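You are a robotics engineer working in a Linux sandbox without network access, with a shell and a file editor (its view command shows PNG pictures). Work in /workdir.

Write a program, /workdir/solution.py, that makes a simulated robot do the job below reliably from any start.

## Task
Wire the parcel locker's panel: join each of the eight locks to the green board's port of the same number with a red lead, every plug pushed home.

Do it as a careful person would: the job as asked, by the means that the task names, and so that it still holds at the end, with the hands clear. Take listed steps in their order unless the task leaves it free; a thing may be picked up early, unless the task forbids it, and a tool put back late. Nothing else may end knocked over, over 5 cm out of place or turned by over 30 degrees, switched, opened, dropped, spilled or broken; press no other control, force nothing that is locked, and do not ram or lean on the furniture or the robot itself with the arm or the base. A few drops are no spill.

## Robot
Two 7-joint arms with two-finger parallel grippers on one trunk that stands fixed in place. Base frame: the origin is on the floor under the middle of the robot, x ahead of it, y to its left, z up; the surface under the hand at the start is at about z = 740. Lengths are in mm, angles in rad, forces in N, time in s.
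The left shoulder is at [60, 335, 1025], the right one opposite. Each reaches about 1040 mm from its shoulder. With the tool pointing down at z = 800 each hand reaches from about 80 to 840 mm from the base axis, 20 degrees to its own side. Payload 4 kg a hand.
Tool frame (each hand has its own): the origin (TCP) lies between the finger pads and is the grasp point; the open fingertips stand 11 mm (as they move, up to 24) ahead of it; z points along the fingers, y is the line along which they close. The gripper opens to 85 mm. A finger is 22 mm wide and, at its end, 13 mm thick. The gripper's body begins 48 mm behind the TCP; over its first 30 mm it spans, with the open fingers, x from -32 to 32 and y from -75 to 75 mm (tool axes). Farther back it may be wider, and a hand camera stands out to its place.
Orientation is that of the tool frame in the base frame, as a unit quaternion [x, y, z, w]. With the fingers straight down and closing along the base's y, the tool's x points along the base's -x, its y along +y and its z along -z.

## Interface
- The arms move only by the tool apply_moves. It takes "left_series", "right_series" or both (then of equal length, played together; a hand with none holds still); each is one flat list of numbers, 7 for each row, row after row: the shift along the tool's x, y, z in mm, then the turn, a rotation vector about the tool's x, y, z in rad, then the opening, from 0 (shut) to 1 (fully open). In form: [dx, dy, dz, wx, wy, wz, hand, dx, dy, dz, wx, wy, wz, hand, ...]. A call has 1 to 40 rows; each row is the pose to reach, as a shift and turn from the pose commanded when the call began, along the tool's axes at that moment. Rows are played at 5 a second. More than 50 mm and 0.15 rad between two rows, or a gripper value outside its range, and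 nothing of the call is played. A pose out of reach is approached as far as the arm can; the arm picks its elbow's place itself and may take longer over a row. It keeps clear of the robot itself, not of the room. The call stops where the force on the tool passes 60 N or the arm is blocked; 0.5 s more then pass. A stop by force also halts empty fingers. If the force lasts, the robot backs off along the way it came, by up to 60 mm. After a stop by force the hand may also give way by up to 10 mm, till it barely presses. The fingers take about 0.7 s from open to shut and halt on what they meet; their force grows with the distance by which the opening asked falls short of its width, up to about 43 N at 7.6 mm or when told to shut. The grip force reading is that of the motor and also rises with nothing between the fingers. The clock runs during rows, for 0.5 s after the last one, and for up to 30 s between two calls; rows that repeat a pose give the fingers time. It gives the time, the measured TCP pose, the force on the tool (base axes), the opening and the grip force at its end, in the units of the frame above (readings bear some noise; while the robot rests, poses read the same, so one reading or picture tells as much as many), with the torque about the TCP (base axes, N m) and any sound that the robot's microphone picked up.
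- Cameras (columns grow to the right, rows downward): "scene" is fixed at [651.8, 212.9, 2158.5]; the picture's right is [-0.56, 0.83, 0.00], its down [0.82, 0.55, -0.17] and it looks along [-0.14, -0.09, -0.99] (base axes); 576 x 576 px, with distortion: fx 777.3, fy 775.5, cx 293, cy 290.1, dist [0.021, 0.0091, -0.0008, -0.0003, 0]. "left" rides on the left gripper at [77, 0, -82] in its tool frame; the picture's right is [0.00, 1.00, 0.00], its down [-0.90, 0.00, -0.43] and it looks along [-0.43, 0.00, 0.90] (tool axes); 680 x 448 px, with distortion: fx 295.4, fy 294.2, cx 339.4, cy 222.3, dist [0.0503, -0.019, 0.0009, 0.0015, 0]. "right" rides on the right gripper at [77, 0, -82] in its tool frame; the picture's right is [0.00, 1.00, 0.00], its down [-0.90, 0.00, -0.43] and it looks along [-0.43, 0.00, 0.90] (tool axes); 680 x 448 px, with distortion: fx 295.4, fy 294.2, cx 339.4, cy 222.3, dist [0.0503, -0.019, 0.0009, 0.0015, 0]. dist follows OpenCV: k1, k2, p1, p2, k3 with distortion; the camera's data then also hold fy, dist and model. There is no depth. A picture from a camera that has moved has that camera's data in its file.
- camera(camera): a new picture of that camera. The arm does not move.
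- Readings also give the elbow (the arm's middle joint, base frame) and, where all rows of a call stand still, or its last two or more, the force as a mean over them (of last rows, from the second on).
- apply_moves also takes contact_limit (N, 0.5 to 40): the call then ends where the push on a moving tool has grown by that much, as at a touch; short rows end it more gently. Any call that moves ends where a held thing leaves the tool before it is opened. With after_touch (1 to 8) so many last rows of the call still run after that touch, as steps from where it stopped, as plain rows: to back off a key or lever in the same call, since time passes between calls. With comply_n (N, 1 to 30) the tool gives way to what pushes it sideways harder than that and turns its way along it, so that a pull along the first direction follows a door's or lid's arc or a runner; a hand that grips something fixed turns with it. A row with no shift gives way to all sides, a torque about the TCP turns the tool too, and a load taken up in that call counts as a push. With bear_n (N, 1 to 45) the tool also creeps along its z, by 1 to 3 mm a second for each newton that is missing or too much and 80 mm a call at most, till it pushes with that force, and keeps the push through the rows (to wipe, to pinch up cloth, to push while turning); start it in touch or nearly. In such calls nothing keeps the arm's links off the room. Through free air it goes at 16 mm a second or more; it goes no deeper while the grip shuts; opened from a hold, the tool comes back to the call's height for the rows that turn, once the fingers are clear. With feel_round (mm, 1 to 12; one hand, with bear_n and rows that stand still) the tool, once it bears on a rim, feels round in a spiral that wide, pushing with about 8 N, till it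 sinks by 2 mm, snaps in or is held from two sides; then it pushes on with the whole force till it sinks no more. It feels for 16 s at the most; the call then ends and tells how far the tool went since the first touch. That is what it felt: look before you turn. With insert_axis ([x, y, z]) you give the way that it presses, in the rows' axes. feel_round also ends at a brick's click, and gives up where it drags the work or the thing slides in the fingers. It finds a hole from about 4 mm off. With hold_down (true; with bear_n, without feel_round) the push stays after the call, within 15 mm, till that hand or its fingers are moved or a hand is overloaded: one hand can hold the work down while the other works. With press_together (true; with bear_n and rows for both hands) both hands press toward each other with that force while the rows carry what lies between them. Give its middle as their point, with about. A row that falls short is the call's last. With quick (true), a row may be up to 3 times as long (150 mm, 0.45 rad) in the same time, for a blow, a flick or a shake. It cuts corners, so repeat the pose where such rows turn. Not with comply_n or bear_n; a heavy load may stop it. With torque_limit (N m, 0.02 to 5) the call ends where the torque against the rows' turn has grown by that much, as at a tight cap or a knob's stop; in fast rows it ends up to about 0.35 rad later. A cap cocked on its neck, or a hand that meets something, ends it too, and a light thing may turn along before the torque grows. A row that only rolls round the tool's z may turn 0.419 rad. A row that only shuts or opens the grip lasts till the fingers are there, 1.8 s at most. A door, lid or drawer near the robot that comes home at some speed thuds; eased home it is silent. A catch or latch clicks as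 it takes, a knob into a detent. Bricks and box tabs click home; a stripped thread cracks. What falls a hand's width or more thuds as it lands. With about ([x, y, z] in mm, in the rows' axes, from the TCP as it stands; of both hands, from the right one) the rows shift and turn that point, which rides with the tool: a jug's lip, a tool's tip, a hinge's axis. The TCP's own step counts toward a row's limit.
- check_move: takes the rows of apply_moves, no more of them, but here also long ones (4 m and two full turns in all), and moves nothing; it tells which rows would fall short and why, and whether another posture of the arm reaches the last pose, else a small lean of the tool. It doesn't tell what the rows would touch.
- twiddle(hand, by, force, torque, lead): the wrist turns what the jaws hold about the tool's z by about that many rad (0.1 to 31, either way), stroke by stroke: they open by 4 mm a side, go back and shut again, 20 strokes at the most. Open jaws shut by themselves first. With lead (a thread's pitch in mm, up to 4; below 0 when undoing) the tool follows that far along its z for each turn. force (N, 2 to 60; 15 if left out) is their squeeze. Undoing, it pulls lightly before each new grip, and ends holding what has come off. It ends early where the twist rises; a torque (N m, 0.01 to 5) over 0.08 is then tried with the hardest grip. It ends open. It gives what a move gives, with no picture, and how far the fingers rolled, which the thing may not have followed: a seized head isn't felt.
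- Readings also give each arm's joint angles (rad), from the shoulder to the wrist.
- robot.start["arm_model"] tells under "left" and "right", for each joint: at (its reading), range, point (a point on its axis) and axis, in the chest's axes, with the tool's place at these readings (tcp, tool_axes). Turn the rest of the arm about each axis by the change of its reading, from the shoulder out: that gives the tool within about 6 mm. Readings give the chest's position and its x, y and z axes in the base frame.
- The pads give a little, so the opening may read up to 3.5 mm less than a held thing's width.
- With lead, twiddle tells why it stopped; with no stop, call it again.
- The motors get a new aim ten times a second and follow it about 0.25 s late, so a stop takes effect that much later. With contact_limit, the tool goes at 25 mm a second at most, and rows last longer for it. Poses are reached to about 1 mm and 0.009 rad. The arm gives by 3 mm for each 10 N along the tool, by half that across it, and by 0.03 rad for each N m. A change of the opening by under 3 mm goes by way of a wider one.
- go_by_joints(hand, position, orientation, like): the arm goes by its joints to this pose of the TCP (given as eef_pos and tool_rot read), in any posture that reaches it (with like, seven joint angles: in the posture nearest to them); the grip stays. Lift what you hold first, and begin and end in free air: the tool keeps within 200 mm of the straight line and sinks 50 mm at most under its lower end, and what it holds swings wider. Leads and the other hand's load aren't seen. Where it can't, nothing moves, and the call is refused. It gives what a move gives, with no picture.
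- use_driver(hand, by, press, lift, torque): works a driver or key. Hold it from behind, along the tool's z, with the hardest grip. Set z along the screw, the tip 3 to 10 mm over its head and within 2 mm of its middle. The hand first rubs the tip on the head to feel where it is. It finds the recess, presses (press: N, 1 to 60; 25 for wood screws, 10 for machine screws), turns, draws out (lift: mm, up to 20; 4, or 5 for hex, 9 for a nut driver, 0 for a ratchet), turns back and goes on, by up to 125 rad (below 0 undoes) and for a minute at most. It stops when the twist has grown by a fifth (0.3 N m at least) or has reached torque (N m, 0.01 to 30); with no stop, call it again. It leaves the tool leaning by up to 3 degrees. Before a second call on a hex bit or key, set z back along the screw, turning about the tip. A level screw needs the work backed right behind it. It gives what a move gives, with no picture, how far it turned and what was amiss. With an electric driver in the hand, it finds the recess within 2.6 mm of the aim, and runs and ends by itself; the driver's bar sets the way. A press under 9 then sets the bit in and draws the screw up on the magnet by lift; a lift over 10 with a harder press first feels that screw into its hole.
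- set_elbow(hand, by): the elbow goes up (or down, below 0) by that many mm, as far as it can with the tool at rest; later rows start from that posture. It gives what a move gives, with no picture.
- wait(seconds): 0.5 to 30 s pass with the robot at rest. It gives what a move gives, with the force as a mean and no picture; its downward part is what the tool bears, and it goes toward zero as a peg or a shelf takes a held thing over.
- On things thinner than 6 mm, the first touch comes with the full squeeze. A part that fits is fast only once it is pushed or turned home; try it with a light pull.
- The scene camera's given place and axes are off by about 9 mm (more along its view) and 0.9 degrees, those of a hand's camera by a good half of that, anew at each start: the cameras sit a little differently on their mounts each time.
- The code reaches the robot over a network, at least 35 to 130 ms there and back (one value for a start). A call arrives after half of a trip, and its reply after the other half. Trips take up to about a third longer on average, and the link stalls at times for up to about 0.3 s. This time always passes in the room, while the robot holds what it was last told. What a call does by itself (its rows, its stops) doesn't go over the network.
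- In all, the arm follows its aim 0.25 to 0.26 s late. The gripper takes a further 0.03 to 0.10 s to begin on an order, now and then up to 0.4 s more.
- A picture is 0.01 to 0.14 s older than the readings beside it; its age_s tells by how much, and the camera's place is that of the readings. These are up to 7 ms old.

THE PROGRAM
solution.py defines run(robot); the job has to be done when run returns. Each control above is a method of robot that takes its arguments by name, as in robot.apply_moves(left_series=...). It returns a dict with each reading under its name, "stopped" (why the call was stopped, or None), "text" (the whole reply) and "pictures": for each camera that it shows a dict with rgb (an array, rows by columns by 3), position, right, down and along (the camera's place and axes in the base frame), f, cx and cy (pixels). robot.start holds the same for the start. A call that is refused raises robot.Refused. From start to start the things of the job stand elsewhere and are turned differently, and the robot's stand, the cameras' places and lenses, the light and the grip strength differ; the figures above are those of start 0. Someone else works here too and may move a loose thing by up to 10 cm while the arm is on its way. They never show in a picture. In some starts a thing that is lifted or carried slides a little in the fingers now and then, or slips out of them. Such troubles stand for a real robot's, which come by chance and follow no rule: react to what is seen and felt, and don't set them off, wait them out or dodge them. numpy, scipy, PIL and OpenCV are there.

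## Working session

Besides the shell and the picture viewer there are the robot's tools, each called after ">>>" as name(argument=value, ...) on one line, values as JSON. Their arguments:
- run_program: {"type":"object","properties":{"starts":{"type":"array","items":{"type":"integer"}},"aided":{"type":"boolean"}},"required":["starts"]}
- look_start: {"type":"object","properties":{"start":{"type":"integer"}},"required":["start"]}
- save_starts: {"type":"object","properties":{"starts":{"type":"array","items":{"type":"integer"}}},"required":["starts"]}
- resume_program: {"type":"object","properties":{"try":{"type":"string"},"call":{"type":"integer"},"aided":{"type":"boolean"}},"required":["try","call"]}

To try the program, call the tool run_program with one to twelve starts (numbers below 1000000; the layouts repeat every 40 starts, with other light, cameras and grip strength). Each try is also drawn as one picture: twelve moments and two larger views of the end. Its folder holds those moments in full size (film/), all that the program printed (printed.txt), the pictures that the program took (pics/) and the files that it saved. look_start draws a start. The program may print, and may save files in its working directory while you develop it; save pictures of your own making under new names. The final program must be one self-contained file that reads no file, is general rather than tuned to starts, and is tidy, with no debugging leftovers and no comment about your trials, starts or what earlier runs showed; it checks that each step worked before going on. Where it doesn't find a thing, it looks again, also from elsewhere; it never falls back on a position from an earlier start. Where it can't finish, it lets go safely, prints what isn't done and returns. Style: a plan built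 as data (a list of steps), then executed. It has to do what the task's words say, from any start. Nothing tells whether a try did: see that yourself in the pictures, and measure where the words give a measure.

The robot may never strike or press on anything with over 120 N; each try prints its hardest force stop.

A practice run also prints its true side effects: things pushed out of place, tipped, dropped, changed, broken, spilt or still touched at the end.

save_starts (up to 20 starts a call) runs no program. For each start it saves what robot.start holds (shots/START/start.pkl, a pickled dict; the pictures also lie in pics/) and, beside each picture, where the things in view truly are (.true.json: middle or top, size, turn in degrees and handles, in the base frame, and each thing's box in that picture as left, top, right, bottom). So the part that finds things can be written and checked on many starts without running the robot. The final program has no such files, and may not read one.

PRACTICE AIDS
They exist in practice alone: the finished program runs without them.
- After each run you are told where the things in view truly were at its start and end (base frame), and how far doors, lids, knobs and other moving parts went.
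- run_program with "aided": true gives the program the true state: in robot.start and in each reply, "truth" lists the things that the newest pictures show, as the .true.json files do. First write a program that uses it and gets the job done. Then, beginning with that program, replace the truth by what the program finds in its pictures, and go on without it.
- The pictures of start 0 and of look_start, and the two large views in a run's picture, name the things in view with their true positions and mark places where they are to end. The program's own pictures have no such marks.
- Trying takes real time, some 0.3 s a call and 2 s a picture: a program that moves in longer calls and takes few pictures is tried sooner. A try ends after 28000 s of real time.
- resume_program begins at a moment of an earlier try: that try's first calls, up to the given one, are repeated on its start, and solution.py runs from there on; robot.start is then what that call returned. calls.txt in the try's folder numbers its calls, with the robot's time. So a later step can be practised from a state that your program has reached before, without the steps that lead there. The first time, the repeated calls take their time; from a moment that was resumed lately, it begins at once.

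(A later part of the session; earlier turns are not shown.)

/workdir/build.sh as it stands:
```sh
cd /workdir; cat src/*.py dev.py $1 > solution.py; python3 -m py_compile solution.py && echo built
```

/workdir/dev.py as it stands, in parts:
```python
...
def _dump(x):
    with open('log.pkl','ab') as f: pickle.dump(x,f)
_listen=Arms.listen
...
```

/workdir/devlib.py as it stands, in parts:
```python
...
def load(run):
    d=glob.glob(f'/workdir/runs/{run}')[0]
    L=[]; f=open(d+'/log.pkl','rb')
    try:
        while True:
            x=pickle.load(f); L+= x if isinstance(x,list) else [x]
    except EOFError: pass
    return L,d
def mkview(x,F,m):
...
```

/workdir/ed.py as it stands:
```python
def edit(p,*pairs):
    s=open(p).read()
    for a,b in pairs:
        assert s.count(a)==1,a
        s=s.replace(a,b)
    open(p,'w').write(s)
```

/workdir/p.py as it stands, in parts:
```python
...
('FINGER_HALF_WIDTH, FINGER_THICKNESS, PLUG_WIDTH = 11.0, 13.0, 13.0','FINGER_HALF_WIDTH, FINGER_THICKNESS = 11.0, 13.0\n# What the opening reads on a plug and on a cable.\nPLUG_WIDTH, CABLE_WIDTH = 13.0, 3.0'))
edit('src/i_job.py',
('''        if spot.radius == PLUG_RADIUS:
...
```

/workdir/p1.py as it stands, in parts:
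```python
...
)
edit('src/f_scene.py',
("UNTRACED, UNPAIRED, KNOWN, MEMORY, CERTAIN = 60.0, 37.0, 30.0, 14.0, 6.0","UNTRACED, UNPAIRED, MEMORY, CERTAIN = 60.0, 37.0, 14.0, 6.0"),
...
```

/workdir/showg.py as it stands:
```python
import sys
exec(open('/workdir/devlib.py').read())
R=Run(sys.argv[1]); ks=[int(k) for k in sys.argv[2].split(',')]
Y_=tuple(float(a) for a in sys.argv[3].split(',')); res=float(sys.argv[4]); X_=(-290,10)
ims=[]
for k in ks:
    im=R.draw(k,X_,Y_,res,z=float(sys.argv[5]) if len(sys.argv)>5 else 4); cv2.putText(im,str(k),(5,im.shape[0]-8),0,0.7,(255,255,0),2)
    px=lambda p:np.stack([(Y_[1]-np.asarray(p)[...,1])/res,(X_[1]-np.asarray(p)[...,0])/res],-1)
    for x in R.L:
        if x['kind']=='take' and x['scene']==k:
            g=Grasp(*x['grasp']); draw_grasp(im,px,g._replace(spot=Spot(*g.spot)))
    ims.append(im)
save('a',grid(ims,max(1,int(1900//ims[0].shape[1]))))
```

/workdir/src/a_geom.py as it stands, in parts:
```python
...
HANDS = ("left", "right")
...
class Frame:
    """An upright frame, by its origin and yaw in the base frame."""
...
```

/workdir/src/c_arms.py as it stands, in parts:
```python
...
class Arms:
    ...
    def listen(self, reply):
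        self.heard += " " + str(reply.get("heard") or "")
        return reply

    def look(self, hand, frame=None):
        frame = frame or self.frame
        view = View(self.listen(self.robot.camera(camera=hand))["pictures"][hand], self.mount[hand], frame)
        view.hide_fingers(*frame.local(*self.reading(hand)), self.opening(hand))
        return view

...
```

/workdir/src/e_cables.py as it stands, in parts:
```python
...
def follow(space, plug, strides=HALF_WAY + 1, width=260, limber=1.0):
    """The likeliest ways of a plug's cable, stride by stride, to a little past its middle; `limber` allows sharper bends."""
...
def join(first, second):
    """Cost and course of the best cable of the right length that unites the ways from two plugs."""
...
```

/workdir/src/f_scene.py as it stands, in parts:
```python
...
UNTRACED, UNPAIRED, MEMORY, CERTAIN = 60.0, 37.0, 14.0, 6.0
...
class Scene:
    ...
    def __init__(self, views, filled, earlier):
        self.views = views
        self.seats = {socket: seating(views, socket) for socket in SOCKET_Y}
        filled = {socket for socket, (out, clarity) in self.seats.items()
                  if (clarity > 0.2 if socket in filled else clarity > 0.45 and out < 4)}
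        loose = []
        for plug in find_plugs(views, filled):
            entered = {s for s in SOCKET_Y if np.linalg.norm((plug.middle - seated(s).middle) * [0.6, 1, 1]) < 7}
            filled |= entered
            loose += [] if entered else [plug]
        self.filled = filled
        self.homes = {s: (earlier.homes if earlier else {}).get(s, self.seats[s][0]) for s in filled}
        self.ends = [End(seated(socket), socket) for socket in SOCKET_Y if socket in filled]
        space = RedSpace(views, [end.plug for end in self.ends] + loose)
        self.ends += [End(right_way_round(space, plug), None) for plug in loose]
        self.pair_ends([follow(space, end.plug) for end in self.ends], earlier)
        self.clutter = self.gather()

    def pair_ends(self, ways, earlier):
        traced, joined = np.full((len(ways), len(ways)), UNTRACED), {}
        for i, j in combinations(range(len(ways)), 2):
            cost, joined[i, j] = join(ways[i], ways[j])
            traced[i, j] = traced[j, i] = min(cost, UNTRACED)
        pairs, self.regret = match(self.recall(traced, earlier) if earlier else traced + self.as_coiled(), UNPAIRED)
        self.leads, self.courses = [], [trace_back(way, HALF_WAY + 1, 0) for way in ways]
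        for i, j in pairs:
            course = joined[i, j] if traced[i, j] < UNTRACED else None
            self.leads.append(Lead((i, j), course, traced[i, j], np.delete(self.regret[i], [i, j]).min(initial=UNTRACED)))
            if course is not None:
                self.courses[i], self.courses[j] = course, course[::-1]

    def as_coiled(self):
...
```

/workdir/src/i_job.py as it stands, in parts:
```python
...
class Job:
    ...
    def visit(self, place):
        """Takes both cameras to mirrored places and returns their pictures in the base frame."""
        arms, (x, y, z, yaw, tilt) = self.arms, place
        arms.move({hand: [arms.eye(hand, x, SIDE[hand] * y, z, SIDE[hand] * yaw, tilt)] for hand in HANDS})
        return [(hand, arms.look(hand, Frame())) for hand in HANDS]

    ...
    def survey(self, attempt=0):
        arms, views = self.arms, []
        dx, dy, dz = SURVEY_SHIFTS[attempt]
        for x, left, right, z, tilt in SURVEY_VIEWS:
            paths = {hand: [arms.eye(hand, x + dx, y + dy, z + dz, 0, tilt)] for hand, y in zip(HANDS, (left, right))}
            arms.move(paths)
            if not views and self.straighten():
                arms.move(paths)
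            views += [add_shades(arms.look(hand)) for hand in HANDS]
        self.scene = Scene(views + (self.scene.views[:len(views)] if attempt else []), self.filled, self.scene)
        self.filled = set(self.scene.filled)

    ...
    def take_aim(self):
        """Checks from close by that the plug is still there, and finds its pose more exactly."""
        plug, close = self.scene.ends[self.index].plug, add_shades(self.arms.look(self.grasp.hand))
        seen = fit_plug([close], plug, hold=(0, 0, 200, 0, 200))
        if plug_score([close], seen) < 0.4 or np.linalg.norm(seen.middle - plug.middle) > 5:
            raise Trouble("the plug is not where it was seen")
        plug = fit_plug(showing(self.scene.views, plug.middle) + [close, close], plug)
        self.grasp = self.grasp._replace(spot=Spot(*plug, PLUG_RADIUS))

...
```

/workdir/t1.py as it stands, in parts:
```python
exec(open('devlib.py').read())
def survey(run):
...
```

```bash
cd /workdir && cat > p2.py <<'E'
from ed import edit
edit('src/c_arms.py',
("""    def look(self, hand, frame=None):
""","""    def rest(self):
        \"\"\"Lets the arms come to a standstill, so that a picture agrees with the pose that is given for it.\"\"\"
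        self.reply = self.listen(self.robot.wait(seconds=0.6))

    def look(self, hand, frame=None):
"""))
edit('src/i_job.py',
("""        return [(hand, arms.look(hand, Frame())) for hand in HANDS]""","""        arms.rest()
        return [(hand, arms.look(hand, Frame())) for hand in HANDS]"""),
("""            views += [add_shades""","""            arms.rest()
            views += [add_shades"""),
("""        plug, close = self.scene.ends""","""        self.arms.rest()
        plug, close = self.scene.ends"""))
edit('src/f_scene.py',
("""        self.pair_ends([follow(space, end.plug) for end in self.ends], earlier)
""","""        self.pair_ends(space, earlier)
"""),
("""    def pair_ends(self, ways, earlier):
""","""    def pair_ends(self, space, earlier):
        \"\"\"Finds the leads and their courses; one that is hard to follow is followed again, allowing for kinks.\"\"\"
        ways = [follow(space, end.plug) for end in self.ends]
"""),
("""            course = joined[i, j] if traced[i, j] < UNTRACED else None
""","""            course = joined[i, j] if traced[i, j] < UNTRACED else None
            if traced[i, j] > UNTRACED / 2:
                cost, kinked = join(*(follow(space, self.ends[k].plug, width=700, limber=1.7) for k in (i, j)))
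                course = kinked if cost < min(traced[i, j], UNPAIRED) else course
"""))
edit('dev.py',
("""    with open('log.pkl','ab') as f: pickle.dump(x,f)""","""    with open('log%02d.pkl'%(_n[0]//50),'ab') as f: pickle.dump(x,f)"""))
edit('devlib.py',
("""    L=[]; f=open(d+'/log.pkl','rb')
    try:
        while True:
            x=pickle.load(f); L+= x if isinstance(x,list) else [x]
    except EOFError: pass
""","""    L=[]
    for name in sorted(glob.glob(d+'/log*.pkl')):
        f=open(name,'rb')
        try:
            while True:
                x=pickle.load(f); L+= x if isinstance(x,list) else [x]
        except EOFError: pass
"""))
E
python3 p2.py && sh build.sh && cat odd.py && ls -la runs/018_start94/log.pkl runs/007_start5/log.pkl; cat runs/015_start86/calls.txt | sed -n 225,250p | cut -c1-150
```

```text
built
import sys,re,glob
# one line per unusual round
for run in sys.argv[1:]:
  for d in sorted(glob.glob('/workdir/runs/'+run),key=lambda d:int(d.split('start')[-1])):
    rounds=[]; cur=None; end=''
    for l in open(d+'/dev.txt',errors='ignore'):
        l=l.rstrip()
        if l.startswith('SCENE'):
            t=l.split(); cur=dict(k=int(t[1]),s='',odd=False); rounds.append(cur)
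            if t[6]!='16': cur['s']+=' n=%s'%t[6]; cur['odd']=True
            m=re.search(r'FILLDIFF (\{.*?\})',l)
            if m: cur['s']+=' FD'+re.sub(r"[ '()]|ock|ort",'',m.group(1)); cur['odd']=True
            for a,c,g in re.findall(r'(\S+-\S+) (\d+)/(\d+)',l):
                if int(c)>45 or int(g)<5: cur['s']+=' %s:%s/%s'%(re.sub(r'\(.*?\)','',a),c,g); cur['odd']|=int(g)<5
        elif cur is None: continue
        elif l.startswith('TAKE'):
            m=re.search(r'(CABLE)? ?\[(.*?)\] hd (\S+).*risk (\S+) (\w) yaw (\S+)',l)
            cur['s']+=' %s(%s|%s) r%s %s'%('cable' if m.group(1) else '',','.join('%.0f'%float(a) for a in m.group(2).split()),m.group(3),m.group(4),m.group(5))
            cur['odd']|=bool(m.group(1)) or float(m.group(4))>7
        elif l.startswith('INSERT'): cur['s']+='>'+l[9].upper()+l[16]
        elif l.startswith('TROUBLE'): cur['s']+=' !'+' '.join(l.split()[2:])[:44]; cur['odd']=True
        elif l.startswith(('PRESS','UNPLUG')): cur['s']+=' '+re.sub(r"[ '(),]",'',l); cur['odd']=True
        elif l.startswith('Traceback'): end+=' CRASH'
        elif l.startswith('END'): end+=' '+l
    try: pr=open(d+'/printed.txt').read().strip().split('\n')[-1][:60]
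    except Exception: pr=''
    print('==',d.split('/')[-1],len(rounds),'scenes',end,pr)
    n=0
    for r in rounds:
        if r['odd']:
            n+=1
            if n>12: print('   ...'); break
            print('  S%d%s'%(r['k'],r['s'][:170]))
            if 'out of reac' in r['s']: break
-rw-r--r-- 1 agent agent 12832639 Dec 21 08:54 runs/007_start5/log.pkl
-rw-r--r-- 1 agent agent  2975109 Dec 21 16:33 runs/018_start94/log.pkl
225 420.0 s camera
226 422.5 s apply_moves
227 422.7 s camera
228 422.9 s camera
229 425.3 s apply_moves
230 425.4 s camera
231 425.7 s camera
232 428.3 s apply_moves
233 428.4 s camera
234 428.6 s camera
235 436.2 s apply_moves
236 436.4 s camera
237 437.9 s apply_moves
238 439.6 s apply_moves
239 441.3 s apply_moves
240 442.8 s apply_moves
241 445.0 s apply_moves
242 445.1 s camera
243 446.7 s apply_moves
244 448.7 s apply_moves
245 450.1 s apply_moves
246 454.6 s apply_moves
247 457.2 s apply_moves
248 457.3 s camera
249 457.5 s camera
250 460.1 s apply_moves
```

>>> resume_program(try="015_start86", call=234)

```text
start 86: the program crashed; ended at 424 s after 0 calls; force stops 0; side effects: none; picture: runs/020_start86/film.png
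truly, at the start (base frame, mm): lock lead middle [456.0, 306.0, 743.0]; barrel plug middle [553.0, 373.0, 746.0], turned -67.0 degrees; barrel plug middle [572.0, 329.0, 746.0], turned -67.0 degrees; lock lead middle [556.0, 286.0, 744.0]; barrel plug middle [674.0, 290.0, 746.0], turned -99.0 degrees; barrel plug middle [666.0, 243.0, 746.0], turned -100.0 degrees; lock lead middle [453.0, 137.0, 743.0]; barrel plug middle [562.0, 182.0, 746.0], turned -79.0 degrees; barrel plug middle [571.0, 136.0, 746.0], turned -79.0 degrees; lock lead middle [574.0, 81.0, 743.0]; barrel plug middle [685.0, 119.0, 746.0], turned -83.0 degrees; barrel plug middle [691.0, 73.0, 746.0], turned -83.0 degrees; lock lead middle [512.0, -82.0, 744.0]; barrel plug middle [606.0, -12.0, 746.0], turned -65.0 degrees; barrel plug middle [626.0, -55.0, 746.0], turned -64.0 degrees; lock lead middle [473.0, -118.0, 744.0]
truly, at the end (base frame, mm): lock lead middle [565.0, 352.0, 751.0]; barrel plug middle [717.0, 391.0, 776.0], turned -90.0 degrees; barrel plug middle [602.0, 295.0, 747.0], turned -43.0 degrees; lock lead middle [611.0, 199.0, 754.0]; barrel plug middle [708.0, 283.0, 746.0], turned -95.0 degrees; barrel plug middle [717.0, 81.0, 775.0], turned -90.0 degrees; lock lead middle [615.0, 217.0, 760.0]; barrel plug middle [717.0, 329.0, 775.0], turned -90.0 degrees; barrel plug middle [717.0, 115.0, 775.0], turned -90.0 degrees; lock lead middle [608.0, 125.0, 758.0]; barrel plug middle [717.0, 205.0, 776.0], turned -90.0 degrees; barrel plug middle [717.0, 47.0, 775.0], turned -90.0 degrees; lock lead middle [512.0, -82.0, 744.0]; barrel plug middle [606.0, -12.0, 747.0], turned -65.0 degrees; barrel plug middle [626.0, -54.0, 747.0], turned -64.0 degrees; lock lead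 middle [474.0, -119.0, 744.0]
Traceback (most recent call last):
  File "solution.py", line 1685, in run
    try: _run(robot)
         ~~~~^^^^^^^
  File "solution.py", line 1608, in run
    job = Job(robot)
  File "solution.py", line 1359, in __init__
    self.arms = Arms(robot)
                ~~~~^^^^^^^
  File "solution.py", line 303, in __init__
    self.lens = {hand: (robot.start["pictures"][hand]["position"] - position) @ axes
                        ~~~~~~~~~~~~~~~~~~~~~~~^^^^^^
KeyError: 'left'
```

```bash
cd /workdir && cat > x_resume.py <<'E'

_run2=run
def run(robot):
    s=dict(robot.wait(seconds=0.5)); s['pictures']={h:robot.camera(camera=h)['pictures'][h] for h in HANDS}; robot.start=s
    _run2(robot)
E
sh build.sh x_resume.py
```

```text
built
```

>>> resume_program(try="015_start86", call=234)

```text
start 86: the program ran to its end; ended at 1283 s after 579 calls; force stops 0; side effects: none; picture: runs/021_start86/film.png
truly, at the start (base frame, mm): lock lead middle [456.0, 306.0, 743.0]; barrel plug middle [553.0, 373.0, 746.0], turned -67.0 degrees; barrel plug middle [572.0, 329.0, 746.0], turned -67.0 degrees; lock lead middle [556.0, 286.0, 744.0]; barrel plug middle [674.0, 290.0, 746.0], turned -99.0 degrees; barrel plug middle [666.0, 243.0, 746.0], turned -100.0 degrees; lock lead middle [453.0, 137.0, 743.0]; barrel plug middle [562.0, 182.0, 746.0], turned -79.0 degrees; barrel plug middle [571.0, 136.0, 746.0], turned -79.0 degrees; lock lead middle [574.0, 81.0, 743.0]; barrel plug middle [685.0, 119.0, 746.0], turned -83.0 degrees; barrel plug middle [691.0, 73.0, 746.0], turned -83.0 degrees; lock lead middle [512.0, -82.0, 744.0]; barrel plug middle [606.0, -12.0, 746.0], turned -65.0 degrees; barrel plug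 middle [626.0, -55.0, 746.0], turned -64.0 degrees; lock lead middle [473.0, -118.0, 744.0]
truly, at the end (base frame, mm): lock lead middle [620.0, 271.0, 761.0]; barrel plug middle [717.0, 391.0, 776.0], turned -90.0 degrees; barrel plug middle [717.0, 149.0, 776.0], turned -90.0 degrees; lock lead middle [611.0, 178.0, 757.0]; barrel plug middle [716.0, 267.0, 775.0], turned -91.0 degrees; barrel plug middle [717.0, 81.0, 776.0], turned -90.0 degrees; lock lead middle [615.0, 221.0, 756.0]; barrel plug middle [717.0, 329.0, 775.0], turned -89.0 degrees; barrel plug middle [717.0, 115.0, 775.0], turned -90.0 degrees; lock lead middle [608.0, 126.0, 758.0]; barrel plug middle [717.0, 205.0, 776.0], turned -90.0 degrees; barrel plug middle [717.0, 47.0, 775.0], turned -90.0 degrees; lock lead middle [622.0, -50.0, 761.0]; barrel plug middle [717.0, 13.0, 776.0], turned -89.0 degrees; barrel plug middle [716.0, -144.0, 776.0], turned -93.0 degrees; lock lead middle [618.0, -124.0, 758.0]
All eight locks are wired.
```

```bash
cd /workdir; python3 odd.py '021_start*'; sed -n '/^SCENE 0/,/^SCENE 2/p' runs/021_start86/dev.txt | cut -c1-200 | head -50
```

```text
== 021_start86 21 scenes  END real 1302 All eight locks are wired.
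  S0 FD{p,2,l,2,l,1,l,4,p,7,l,7,p,4,p,3} (-21,253,6|-5) r0.1 l>L3
  S2 10-12:13/4 L6-14:13/4 (-102,-81,7|32) r5.3 r>L5
  S4 (-91,-79,7|90) r2.4 r !a finger landed on something
  S7 (-82,-78,7|83) r9.4 r !a finger landed on something
  S8 (-57,-84,7|59) r7.7 r !the fingers did not get just what they went 
  S9 cable(-110,-158,8|3) r14.6 r
  S10 cable(-81,-144,7|28) r15.3 r
  S11 L6-14:60/52 cable(-196,-153,5|39) r0.0 r
  S12 L6-14:60/57 cable(-198,-174,6|38) r1.9 r
  S13 (-84,-98,7|65) r10.9 r !a finger landed on something
  S14 cable(-208,-207,4|47) r0.1 r
  S15 L6-14:60/54 P5-L5:60/60 (-100,-109,7|79) r9.7 r>P6
   ...
SCENE 0 c32 pics 8..15 ends 16 dt 3 FILLDIFF {('port', 2), ('lock', 2), ('lock', 1), ('lock', 4), ('port', 7), ('lock', 7), ('port', 4), ('port', 3)} 12(-104,-85,7|26)-14(-124,-42,7|25) 11/60 ; 10(-56
  plan dt 0.2 out {}
TAKE c32 13  [-21.4 253.    6.1] hd -5 pt -4 cost 3.8 risk 0.1 l yaw 19 tilt 20 sh -5.0 side 0 open 30 
  pic 16 left
  c36 t=472.5 l [-32.8 252.4  52. ] e [1.1 1.4 1.3] r [-5 -2  0] F [-0.1  0.6  0.7] o 2.3 0.0 
  c37 t=474.4 l [-33.4 250.8  42.2] e [1.4 1.  0.7] r [ 0 -6 -1] F [-1.2  1.3  0.5] o 30.3 0.0 
  c38 t=476.4 l [-34.7 251.2  26.2] e [0. 0. 0.] r [0 0 0] F [-0.7 -0.   0.1] o 30.3 0.0 stopped in row 7 (left hand): the force on the tool changed  q [-0.   0.9 -0.3  1.5 -2.4 -0.5 -1.1]
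  c39 t=478.1 l [-34.4 251.5  27.4] e [0.3 0.3 1.2] r [-3 -3 -3] F [-0.1 -1.8  2. ] o 12.6 27.8 
  c40 t=479.5 l [-60.1 251.7  82.3] e [-0.1  0.5 -1.1] r [-2 -2  0] F [-0.4  0.1  0.3] o 12.6 27.8 
  pic 17 left
INSERT ('lock', 3) [-5.  -0.  24.6] [-93.8   0.   34.7]
  c42 t=481.7 l [-41.  237.3  57.8] e [-0.3  0.3  0.4] r [-6  0 -3] F [-0.4 -0.7  0.3] o 12.6 28.2 
  c43 t=482.6 l [-39.2 237.   58. ] e [0.5 0.  1. ] r [-6  0 -1] F [-0.5  0.1 -0.8] o 12.6 28.0 
  c44 t=485.9 l [-25.5 236.5  55.9] e [0. 0. 0.] r [0 0 0] F [-1.1 -1.1 -0.9] o 12.6 27.3 stopped in row 13 (left hand): the force on the tool changed q [-0.2  0.9 -0.5  1.5 -2.3 -0.6 -0.7]
   >> ['heard: snap']
  c45 t=486.8 l [-26.2 236.4  55.5] e [-0.2 -0.1 -0.4] r [  0 -12   0] F [-0.6 -2.2 -3.9] o 12.6 27.8 
  c46 t=488.6 l [-26.2 236.4  55.6] e [-0.2 -0.1 -0.3] r [ -2 -10   0] F [ 0.  -0.2 -0.4] o 21.8 0.1 
  c47 t=492.1 l [-26.6 237.6 126.2] e [-0.6  1.1  1.2] r [ -2 -10   0] F [ 0.7 -0.1 -0.4] o 22.0 0.2 
SCENE 1 c63 pics 18..25 ends 16 dt 4  11(-104,-85,7|26)-13(-124,-42,7|25) 14/60 ; 10(-57,-338,7|-15)-12(-68,-384,7|-15) 10/60 ; 9(-145,-180,7|-3)-15(-138,-142,7|-5) 13/60 ; L1-14(-108,248,7|33) 14/60 
  plan dt 0.2 out {}
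TAKE c63 9  [-145.5 -180.4    7. ] hd -3 pt 0 cost 4.4 risk 1.8 r yaw -27 tilt 10 sh -2.5 side 0 open 25 
  pic 26 right
  c67 t=517.0 r [-148.9 -179.8   49.9] e [ 3.  -1.5  1.2] r [6 4 7] F [0.2 0.6 0.2] o 1.6 0.2 
  c68 t=518.7 r [-151.8 -179.2   39.9] e [ 2.6 -2.2  0.3] r [ 1 -1  7] F [ 0.2  0.6 -0.2] o 25.1 0.0 
  c69 t=520.5 r [-150.8 -178.1   25.9] e [0. 0. 0.] r [0 0 0] F [0.1 0.7 0.9] o 25.1 0.1 stopped in row 6 (right hand): the force on the tool changed q [ 0.2  0.9 -0.4  1.6 -2.4 -0.7 -1.5]
  c70 t=522.2 r [-150.6 -178.3   26.3] e [ 0.2 -0.2  0.4] r [-1 -2  0] F [0.1 0.1 1.1] o 12.7 28.0 
  c71 t=523.8 r [-150.9 -180.1   82.6] e [-0.1 -2.   0.3] r [-1 -2  0] F [-0.1 -1.3 -0.4] o 12.7 28.0 
  pic 27 right
INSERT ('lock', 6) [-1.8  0.  20.9] [-98.5  -0.   17.4]
  c73 t=526.3 r [ -33.8 -237.6   55.5] e [-0.9 -0.6 -0.8] r [ 0  1 -4] F [-0.6 -0.3  0. ] o 12.7 27.9 
  c74 t=527.2 r [ -32.7 -236.3   55.5] e [-0.8 -0.  -1.6] r [ 0  3 -4] F [-0.6  0.3  0. ] o 12.7 27.5 
  c75 t=530.2 r [ -20.4 -237.7   55.7] e [0. 0. 0.] r [0 0 0] F [-1.4 -0.  -0.6] o 12.7 27.8 stopped in row 12 (right hand): the force on the tool change q [-0.1  1.1 -0.7  1.2 -2.4 -1.  -0.6]
   >> ['heard: snap']
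  c76 t=531.0 r [ -20.7 -238.    55.3] e [ 0.2 -0.3 -0.4] r [ 8 -7 -3] F [-1.8 -1.2 -3.1] o 12.7 27.6 
  c77 t=532.5 r [ -20.2 -237.2   56.4] e [0.7 0.5 0.7] r [ 8 -5 -3] F [ 0.1 -0.2  0.3] o 21.7 0.1 
  c78 t=535.9 r [ -21.9 -237.4  125.9] e [-1.   0.3  0.9] r [ 8 -7 -3] F [0.9 0.3 0. ] o 21.7 0.0 
SCENE 2 c94 pics 28..35 ends 16 dt 6  11(-56,-338,7|-15)-13(-68,-384,7|-15) 9/60 ; 10(-102,-81,7|32)-12(-125,-41,7|27) 13/4 ; L6-14(-94,-110,7|9) 13/4 ; L1-15(-107,248,7|33) 16/60 ; P7-L7 15/60 ; P4-L
```

```bash
cd /workdir && python3 showg.py 021_start86 2,3,4,5,7,8,9,10,11,12,13,15 -330,60 0.82; sed -n '/^SCENE 4/,/^SCENE 5/p;/^SCENE 7/,/^SCENE 9/p;/^SCENE 13/,/^SCENE 14/p' runs/021_start86/dev.txt | cut -c1-150 | grep -v "^SCENE\|plan dt"
```

```text
TAKE c156 14  [-90.9 -79.4   7.2] hd 90 pt -5 cost 3.1 risk 2.4 r yaw 90 tilt 10 sh -5.0 side 0 open 25 [-24. -18.]
  pic 56 right
  c160 t=655.3 r [-116.2 -106.7   53.6] e [ 0.  -0.7 -0.4] r [  4 -11   2] F [-0.6  0.4 -0.2] o 1.5 0.0 
  c161 t=657.3 r [-92.  -88.4  46.4] e [ 0.2 -1.1  0.1] r [ 4 -8  2] F [-0.8 -0.1  0.6] o 25.3 0.0 
  c162 t=659.1 r [-91.8 -87.5  35.8] e [0. 0. 0.] r [0 0 0] F [-0.9  0.1  0.4] o 25.5 0.1 stopped in row 5 (right hand): the force on the tool changed
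  c163 t=660.5 r [-91.7 -87.6  37.1] e [ 0.1 -0.1  1.3] r [-3  0  0] F [ 1.7 -0.1  2.6] o 15.7 0.8 
  c164 t=661.9 r [-91.4 -87.8  36.7] e [0. 0. 0.] r [0 0 0] F [1.2 0.2 1.3] o 15.7 0.6 stopped in row 2 (right hand): the force on the tool changed q 
TROUBLE c164 a finger landed on something
  c165 t=663.3 r [-92.6 -87.6  36.1] e [-1.2  0.2 -0.6] r [ 1 13  1] F [ 0.4 -0.3  0.7] o 21.6 0.0 
  c166 t=667.6 r [-90.5 -86.7 124.3] e [ 0.9  1.1 -0.7] r [ 1 13  1] F [-0.2 -1.1 -0.4] o 21.6 0.0 
TAKE c244 14  [-82.1 -77.5   6.9] hd 83 pt -4 cost 10.3 risk 9.4 r yaw 71 tilt 10 sh -5.0 side 0 open 25 [-6.  6.]
  pic 85 right
  c248 t=780.9 r [-90.9 -77.2  51.7] e [-0.5  2.1  0. ] r [-2 -9  4] F [-0.5 -0.2  1. ] o 2.0 0.2 
  c249 t=782.5 r [-84.8 -84.7  43.8] e [-0.8  2.5  0.2] r [ -1 -11   2] F [-1.3 -0.4 -0.4] o 24.2 0.0 
  c250 t=784.0 r [-84.3 -85.3  38.1] e [0. 0. 0.] r [0 0 0] F [-1.  -0.1  1.4] o 24.2 0.1 stopped in row 4 (right hand): the force on the tool changed
TROUBLE c250 a finger landed on something
  c251 t=785.2 r [-84.2 -85.3  38.1] e [0.1 0.  0. ] r [0 3 0] F [-0.3  0.1  0.7] o 24.2 0.1 
  c252 t=789.5 r [-83.2 -85.2 125.1] e [1.1 0.1 0.1] r [0 0 0] F [-0.5 -0.4  0. ] o 24.7 0.0 
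TAKE c268 15  [-56.9 -84.3   7.3] hd 59 pt -4 cost 11.7 risk 7.7 r yaw 35 tilt 6 sh -10.0 side 4 open 30 [-30.   0.]
  pic 94 right
  c272 t=815.9 r [-96.5 -91.3  50.8] e [-0.1 -1.2 -0.3] r [4 9 1] F [ 0.6  0.8 -1.2] o 2.3 0.0 
  c273 t=818.2 r [-67.8 -89.1  42.9] e [-1.5  0.1 -0.4] r [ 5 12  1] F [-1.2 -0.8 -1.2] o 30.3 0.1 
  c274 t=820.2 r [-66.1 -89.2  25.1] e [0. 0. 0.] r [0 0 0] F [-0.4  0.1  1.4] o 30.3 0.0 stopped in row 7 (right hand): the force on the tool changed
  c275 t=821.8 r [-65.7 -91.2  25.3] e [ 0.4 -2.   0.2] r [-2  0 -3] F [ 1.3 -3.4  0.5] o 0.0 23.0 
TROUBLE c275 the fingers did not get just what they went for
  c276 t=823.7 r [-67.1 -88.6  25.7] e [-1.   0.6  0.6] r [-2 -1  6] F [-0.9  0.8  1.1] o 21.7 0.1 
  c277 t=828.3 r [-65.8 -89.1 124.9] e [ 0.3  0.1 -0.1] r [-2 -1  6] F [-0.3 -0.7  0. ] o 21.9 0.0 
TAKE c391 14  [-83.8 -98.    6.8] hd 65 pt -3 cost 13.9 risk 10.9 r yaw 89 tilt 10 sh -2.5 side 0 open 25 [-6.  6.]
  pic 135 right
  c395 t=1002.4 r [-94.  -98.3  49.9] e [-2.9  0.   0.2] r [-6  3  2] F [-0.1 -0.1  0.4] o 1.5 0.0 
  c396 t=1004.3 r [ -84.6 -104.9   41.6] e [-2.  -0.5  0. ] r [-6  3 -1] F [ 0.1 -0.5 -1.3] o 25.7 0.0 
  c397 t=1005.8 r [ -83.5 -104.4   35.2] e [0. 0. 0.] r [0 0 0] F [-0.2 -0.4  1. ] o 25.7 0.0 stopped in row 4 (right hand): the force on the tool cha
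TROUBLE c397 a finger landed on something
  c398 t=1007.8 r [ -84.  -104.8   35. ] e [-0.5 -0.4 -0.2] r [ 1 -1  0] F [ 0.9 -0.1  2. ] o 25.7 0.9 
  c399 t=1012.0 r [ -84.4 -106.   124.1] e [-0.9 -1.6 -0.9] r [ 1 -1  0] F [-0.8 -0.3 -0.1] o 25.7 0.0 
```

View /workdir/v/a.png

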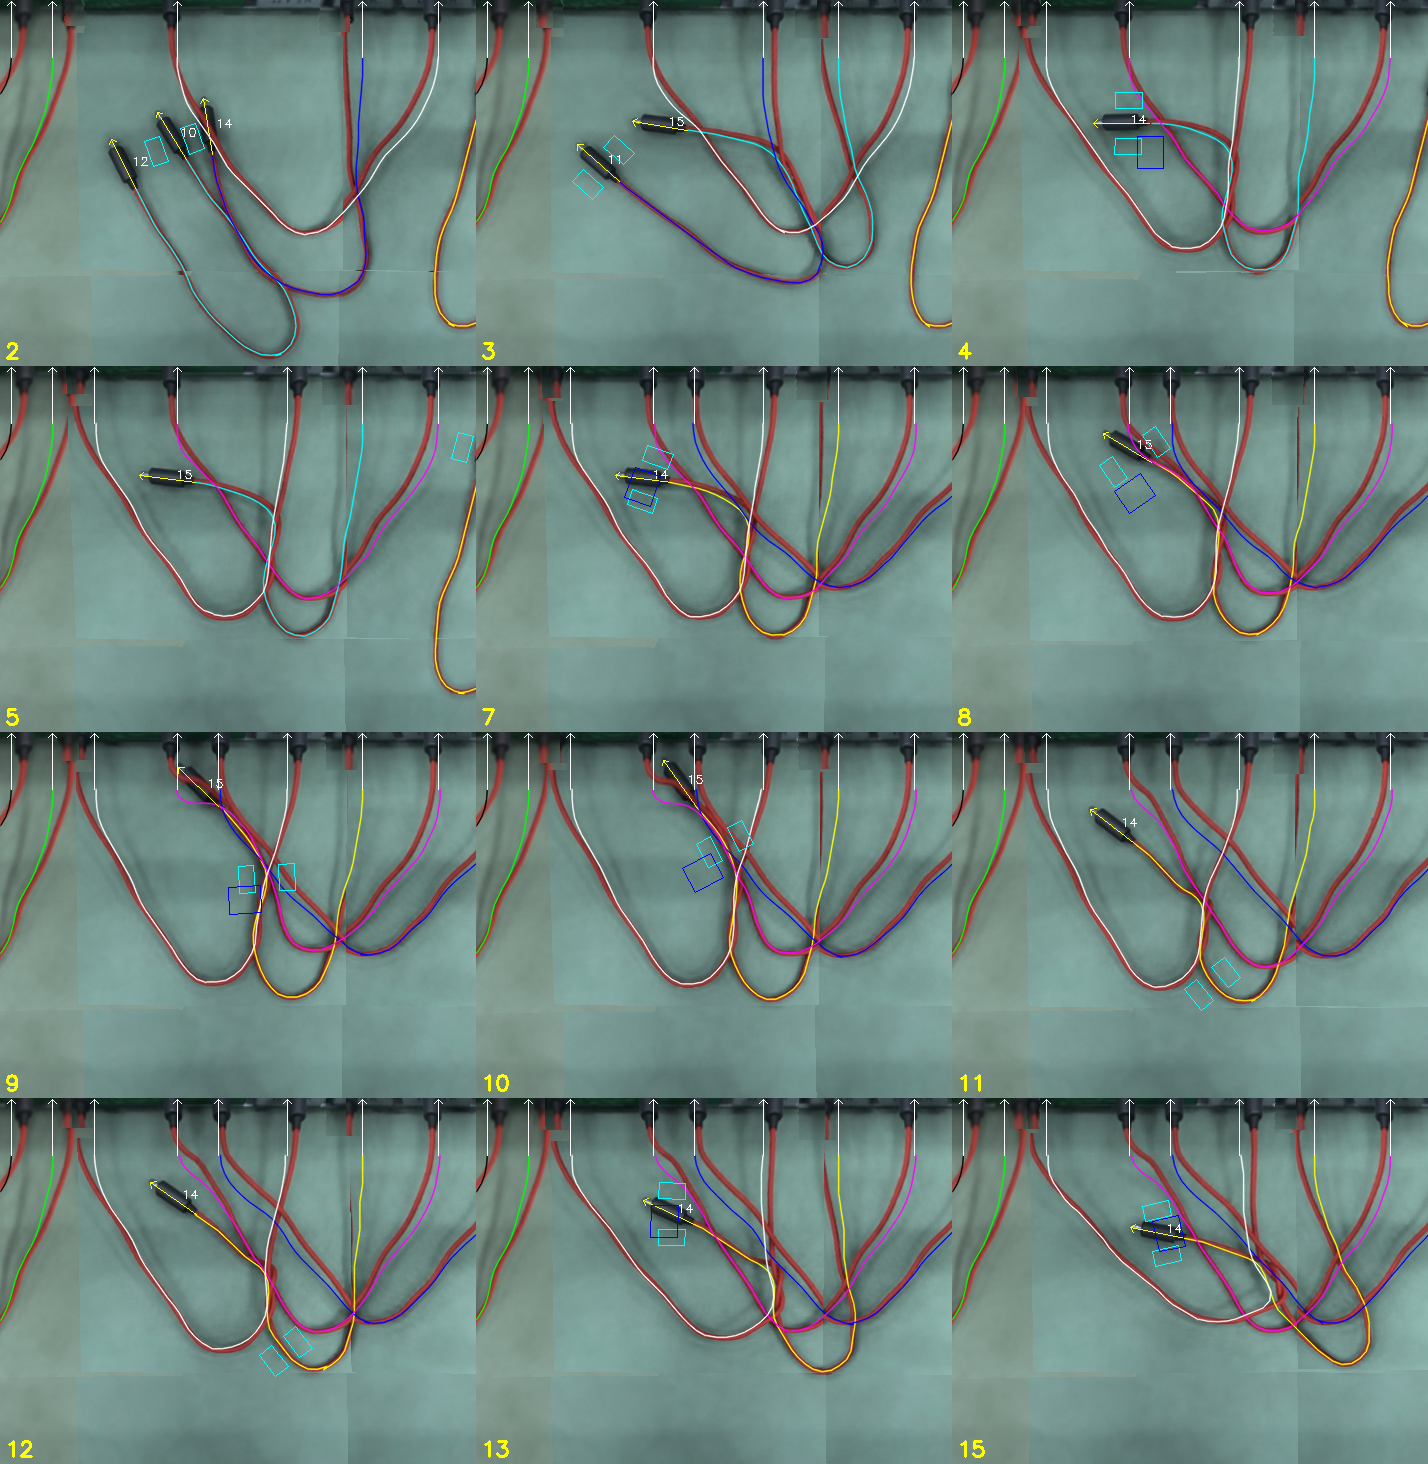

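```bash
cd /workdir && sh build.sh && rm -rf src_v6 && cp -r src src_v6
```

```text
built
```

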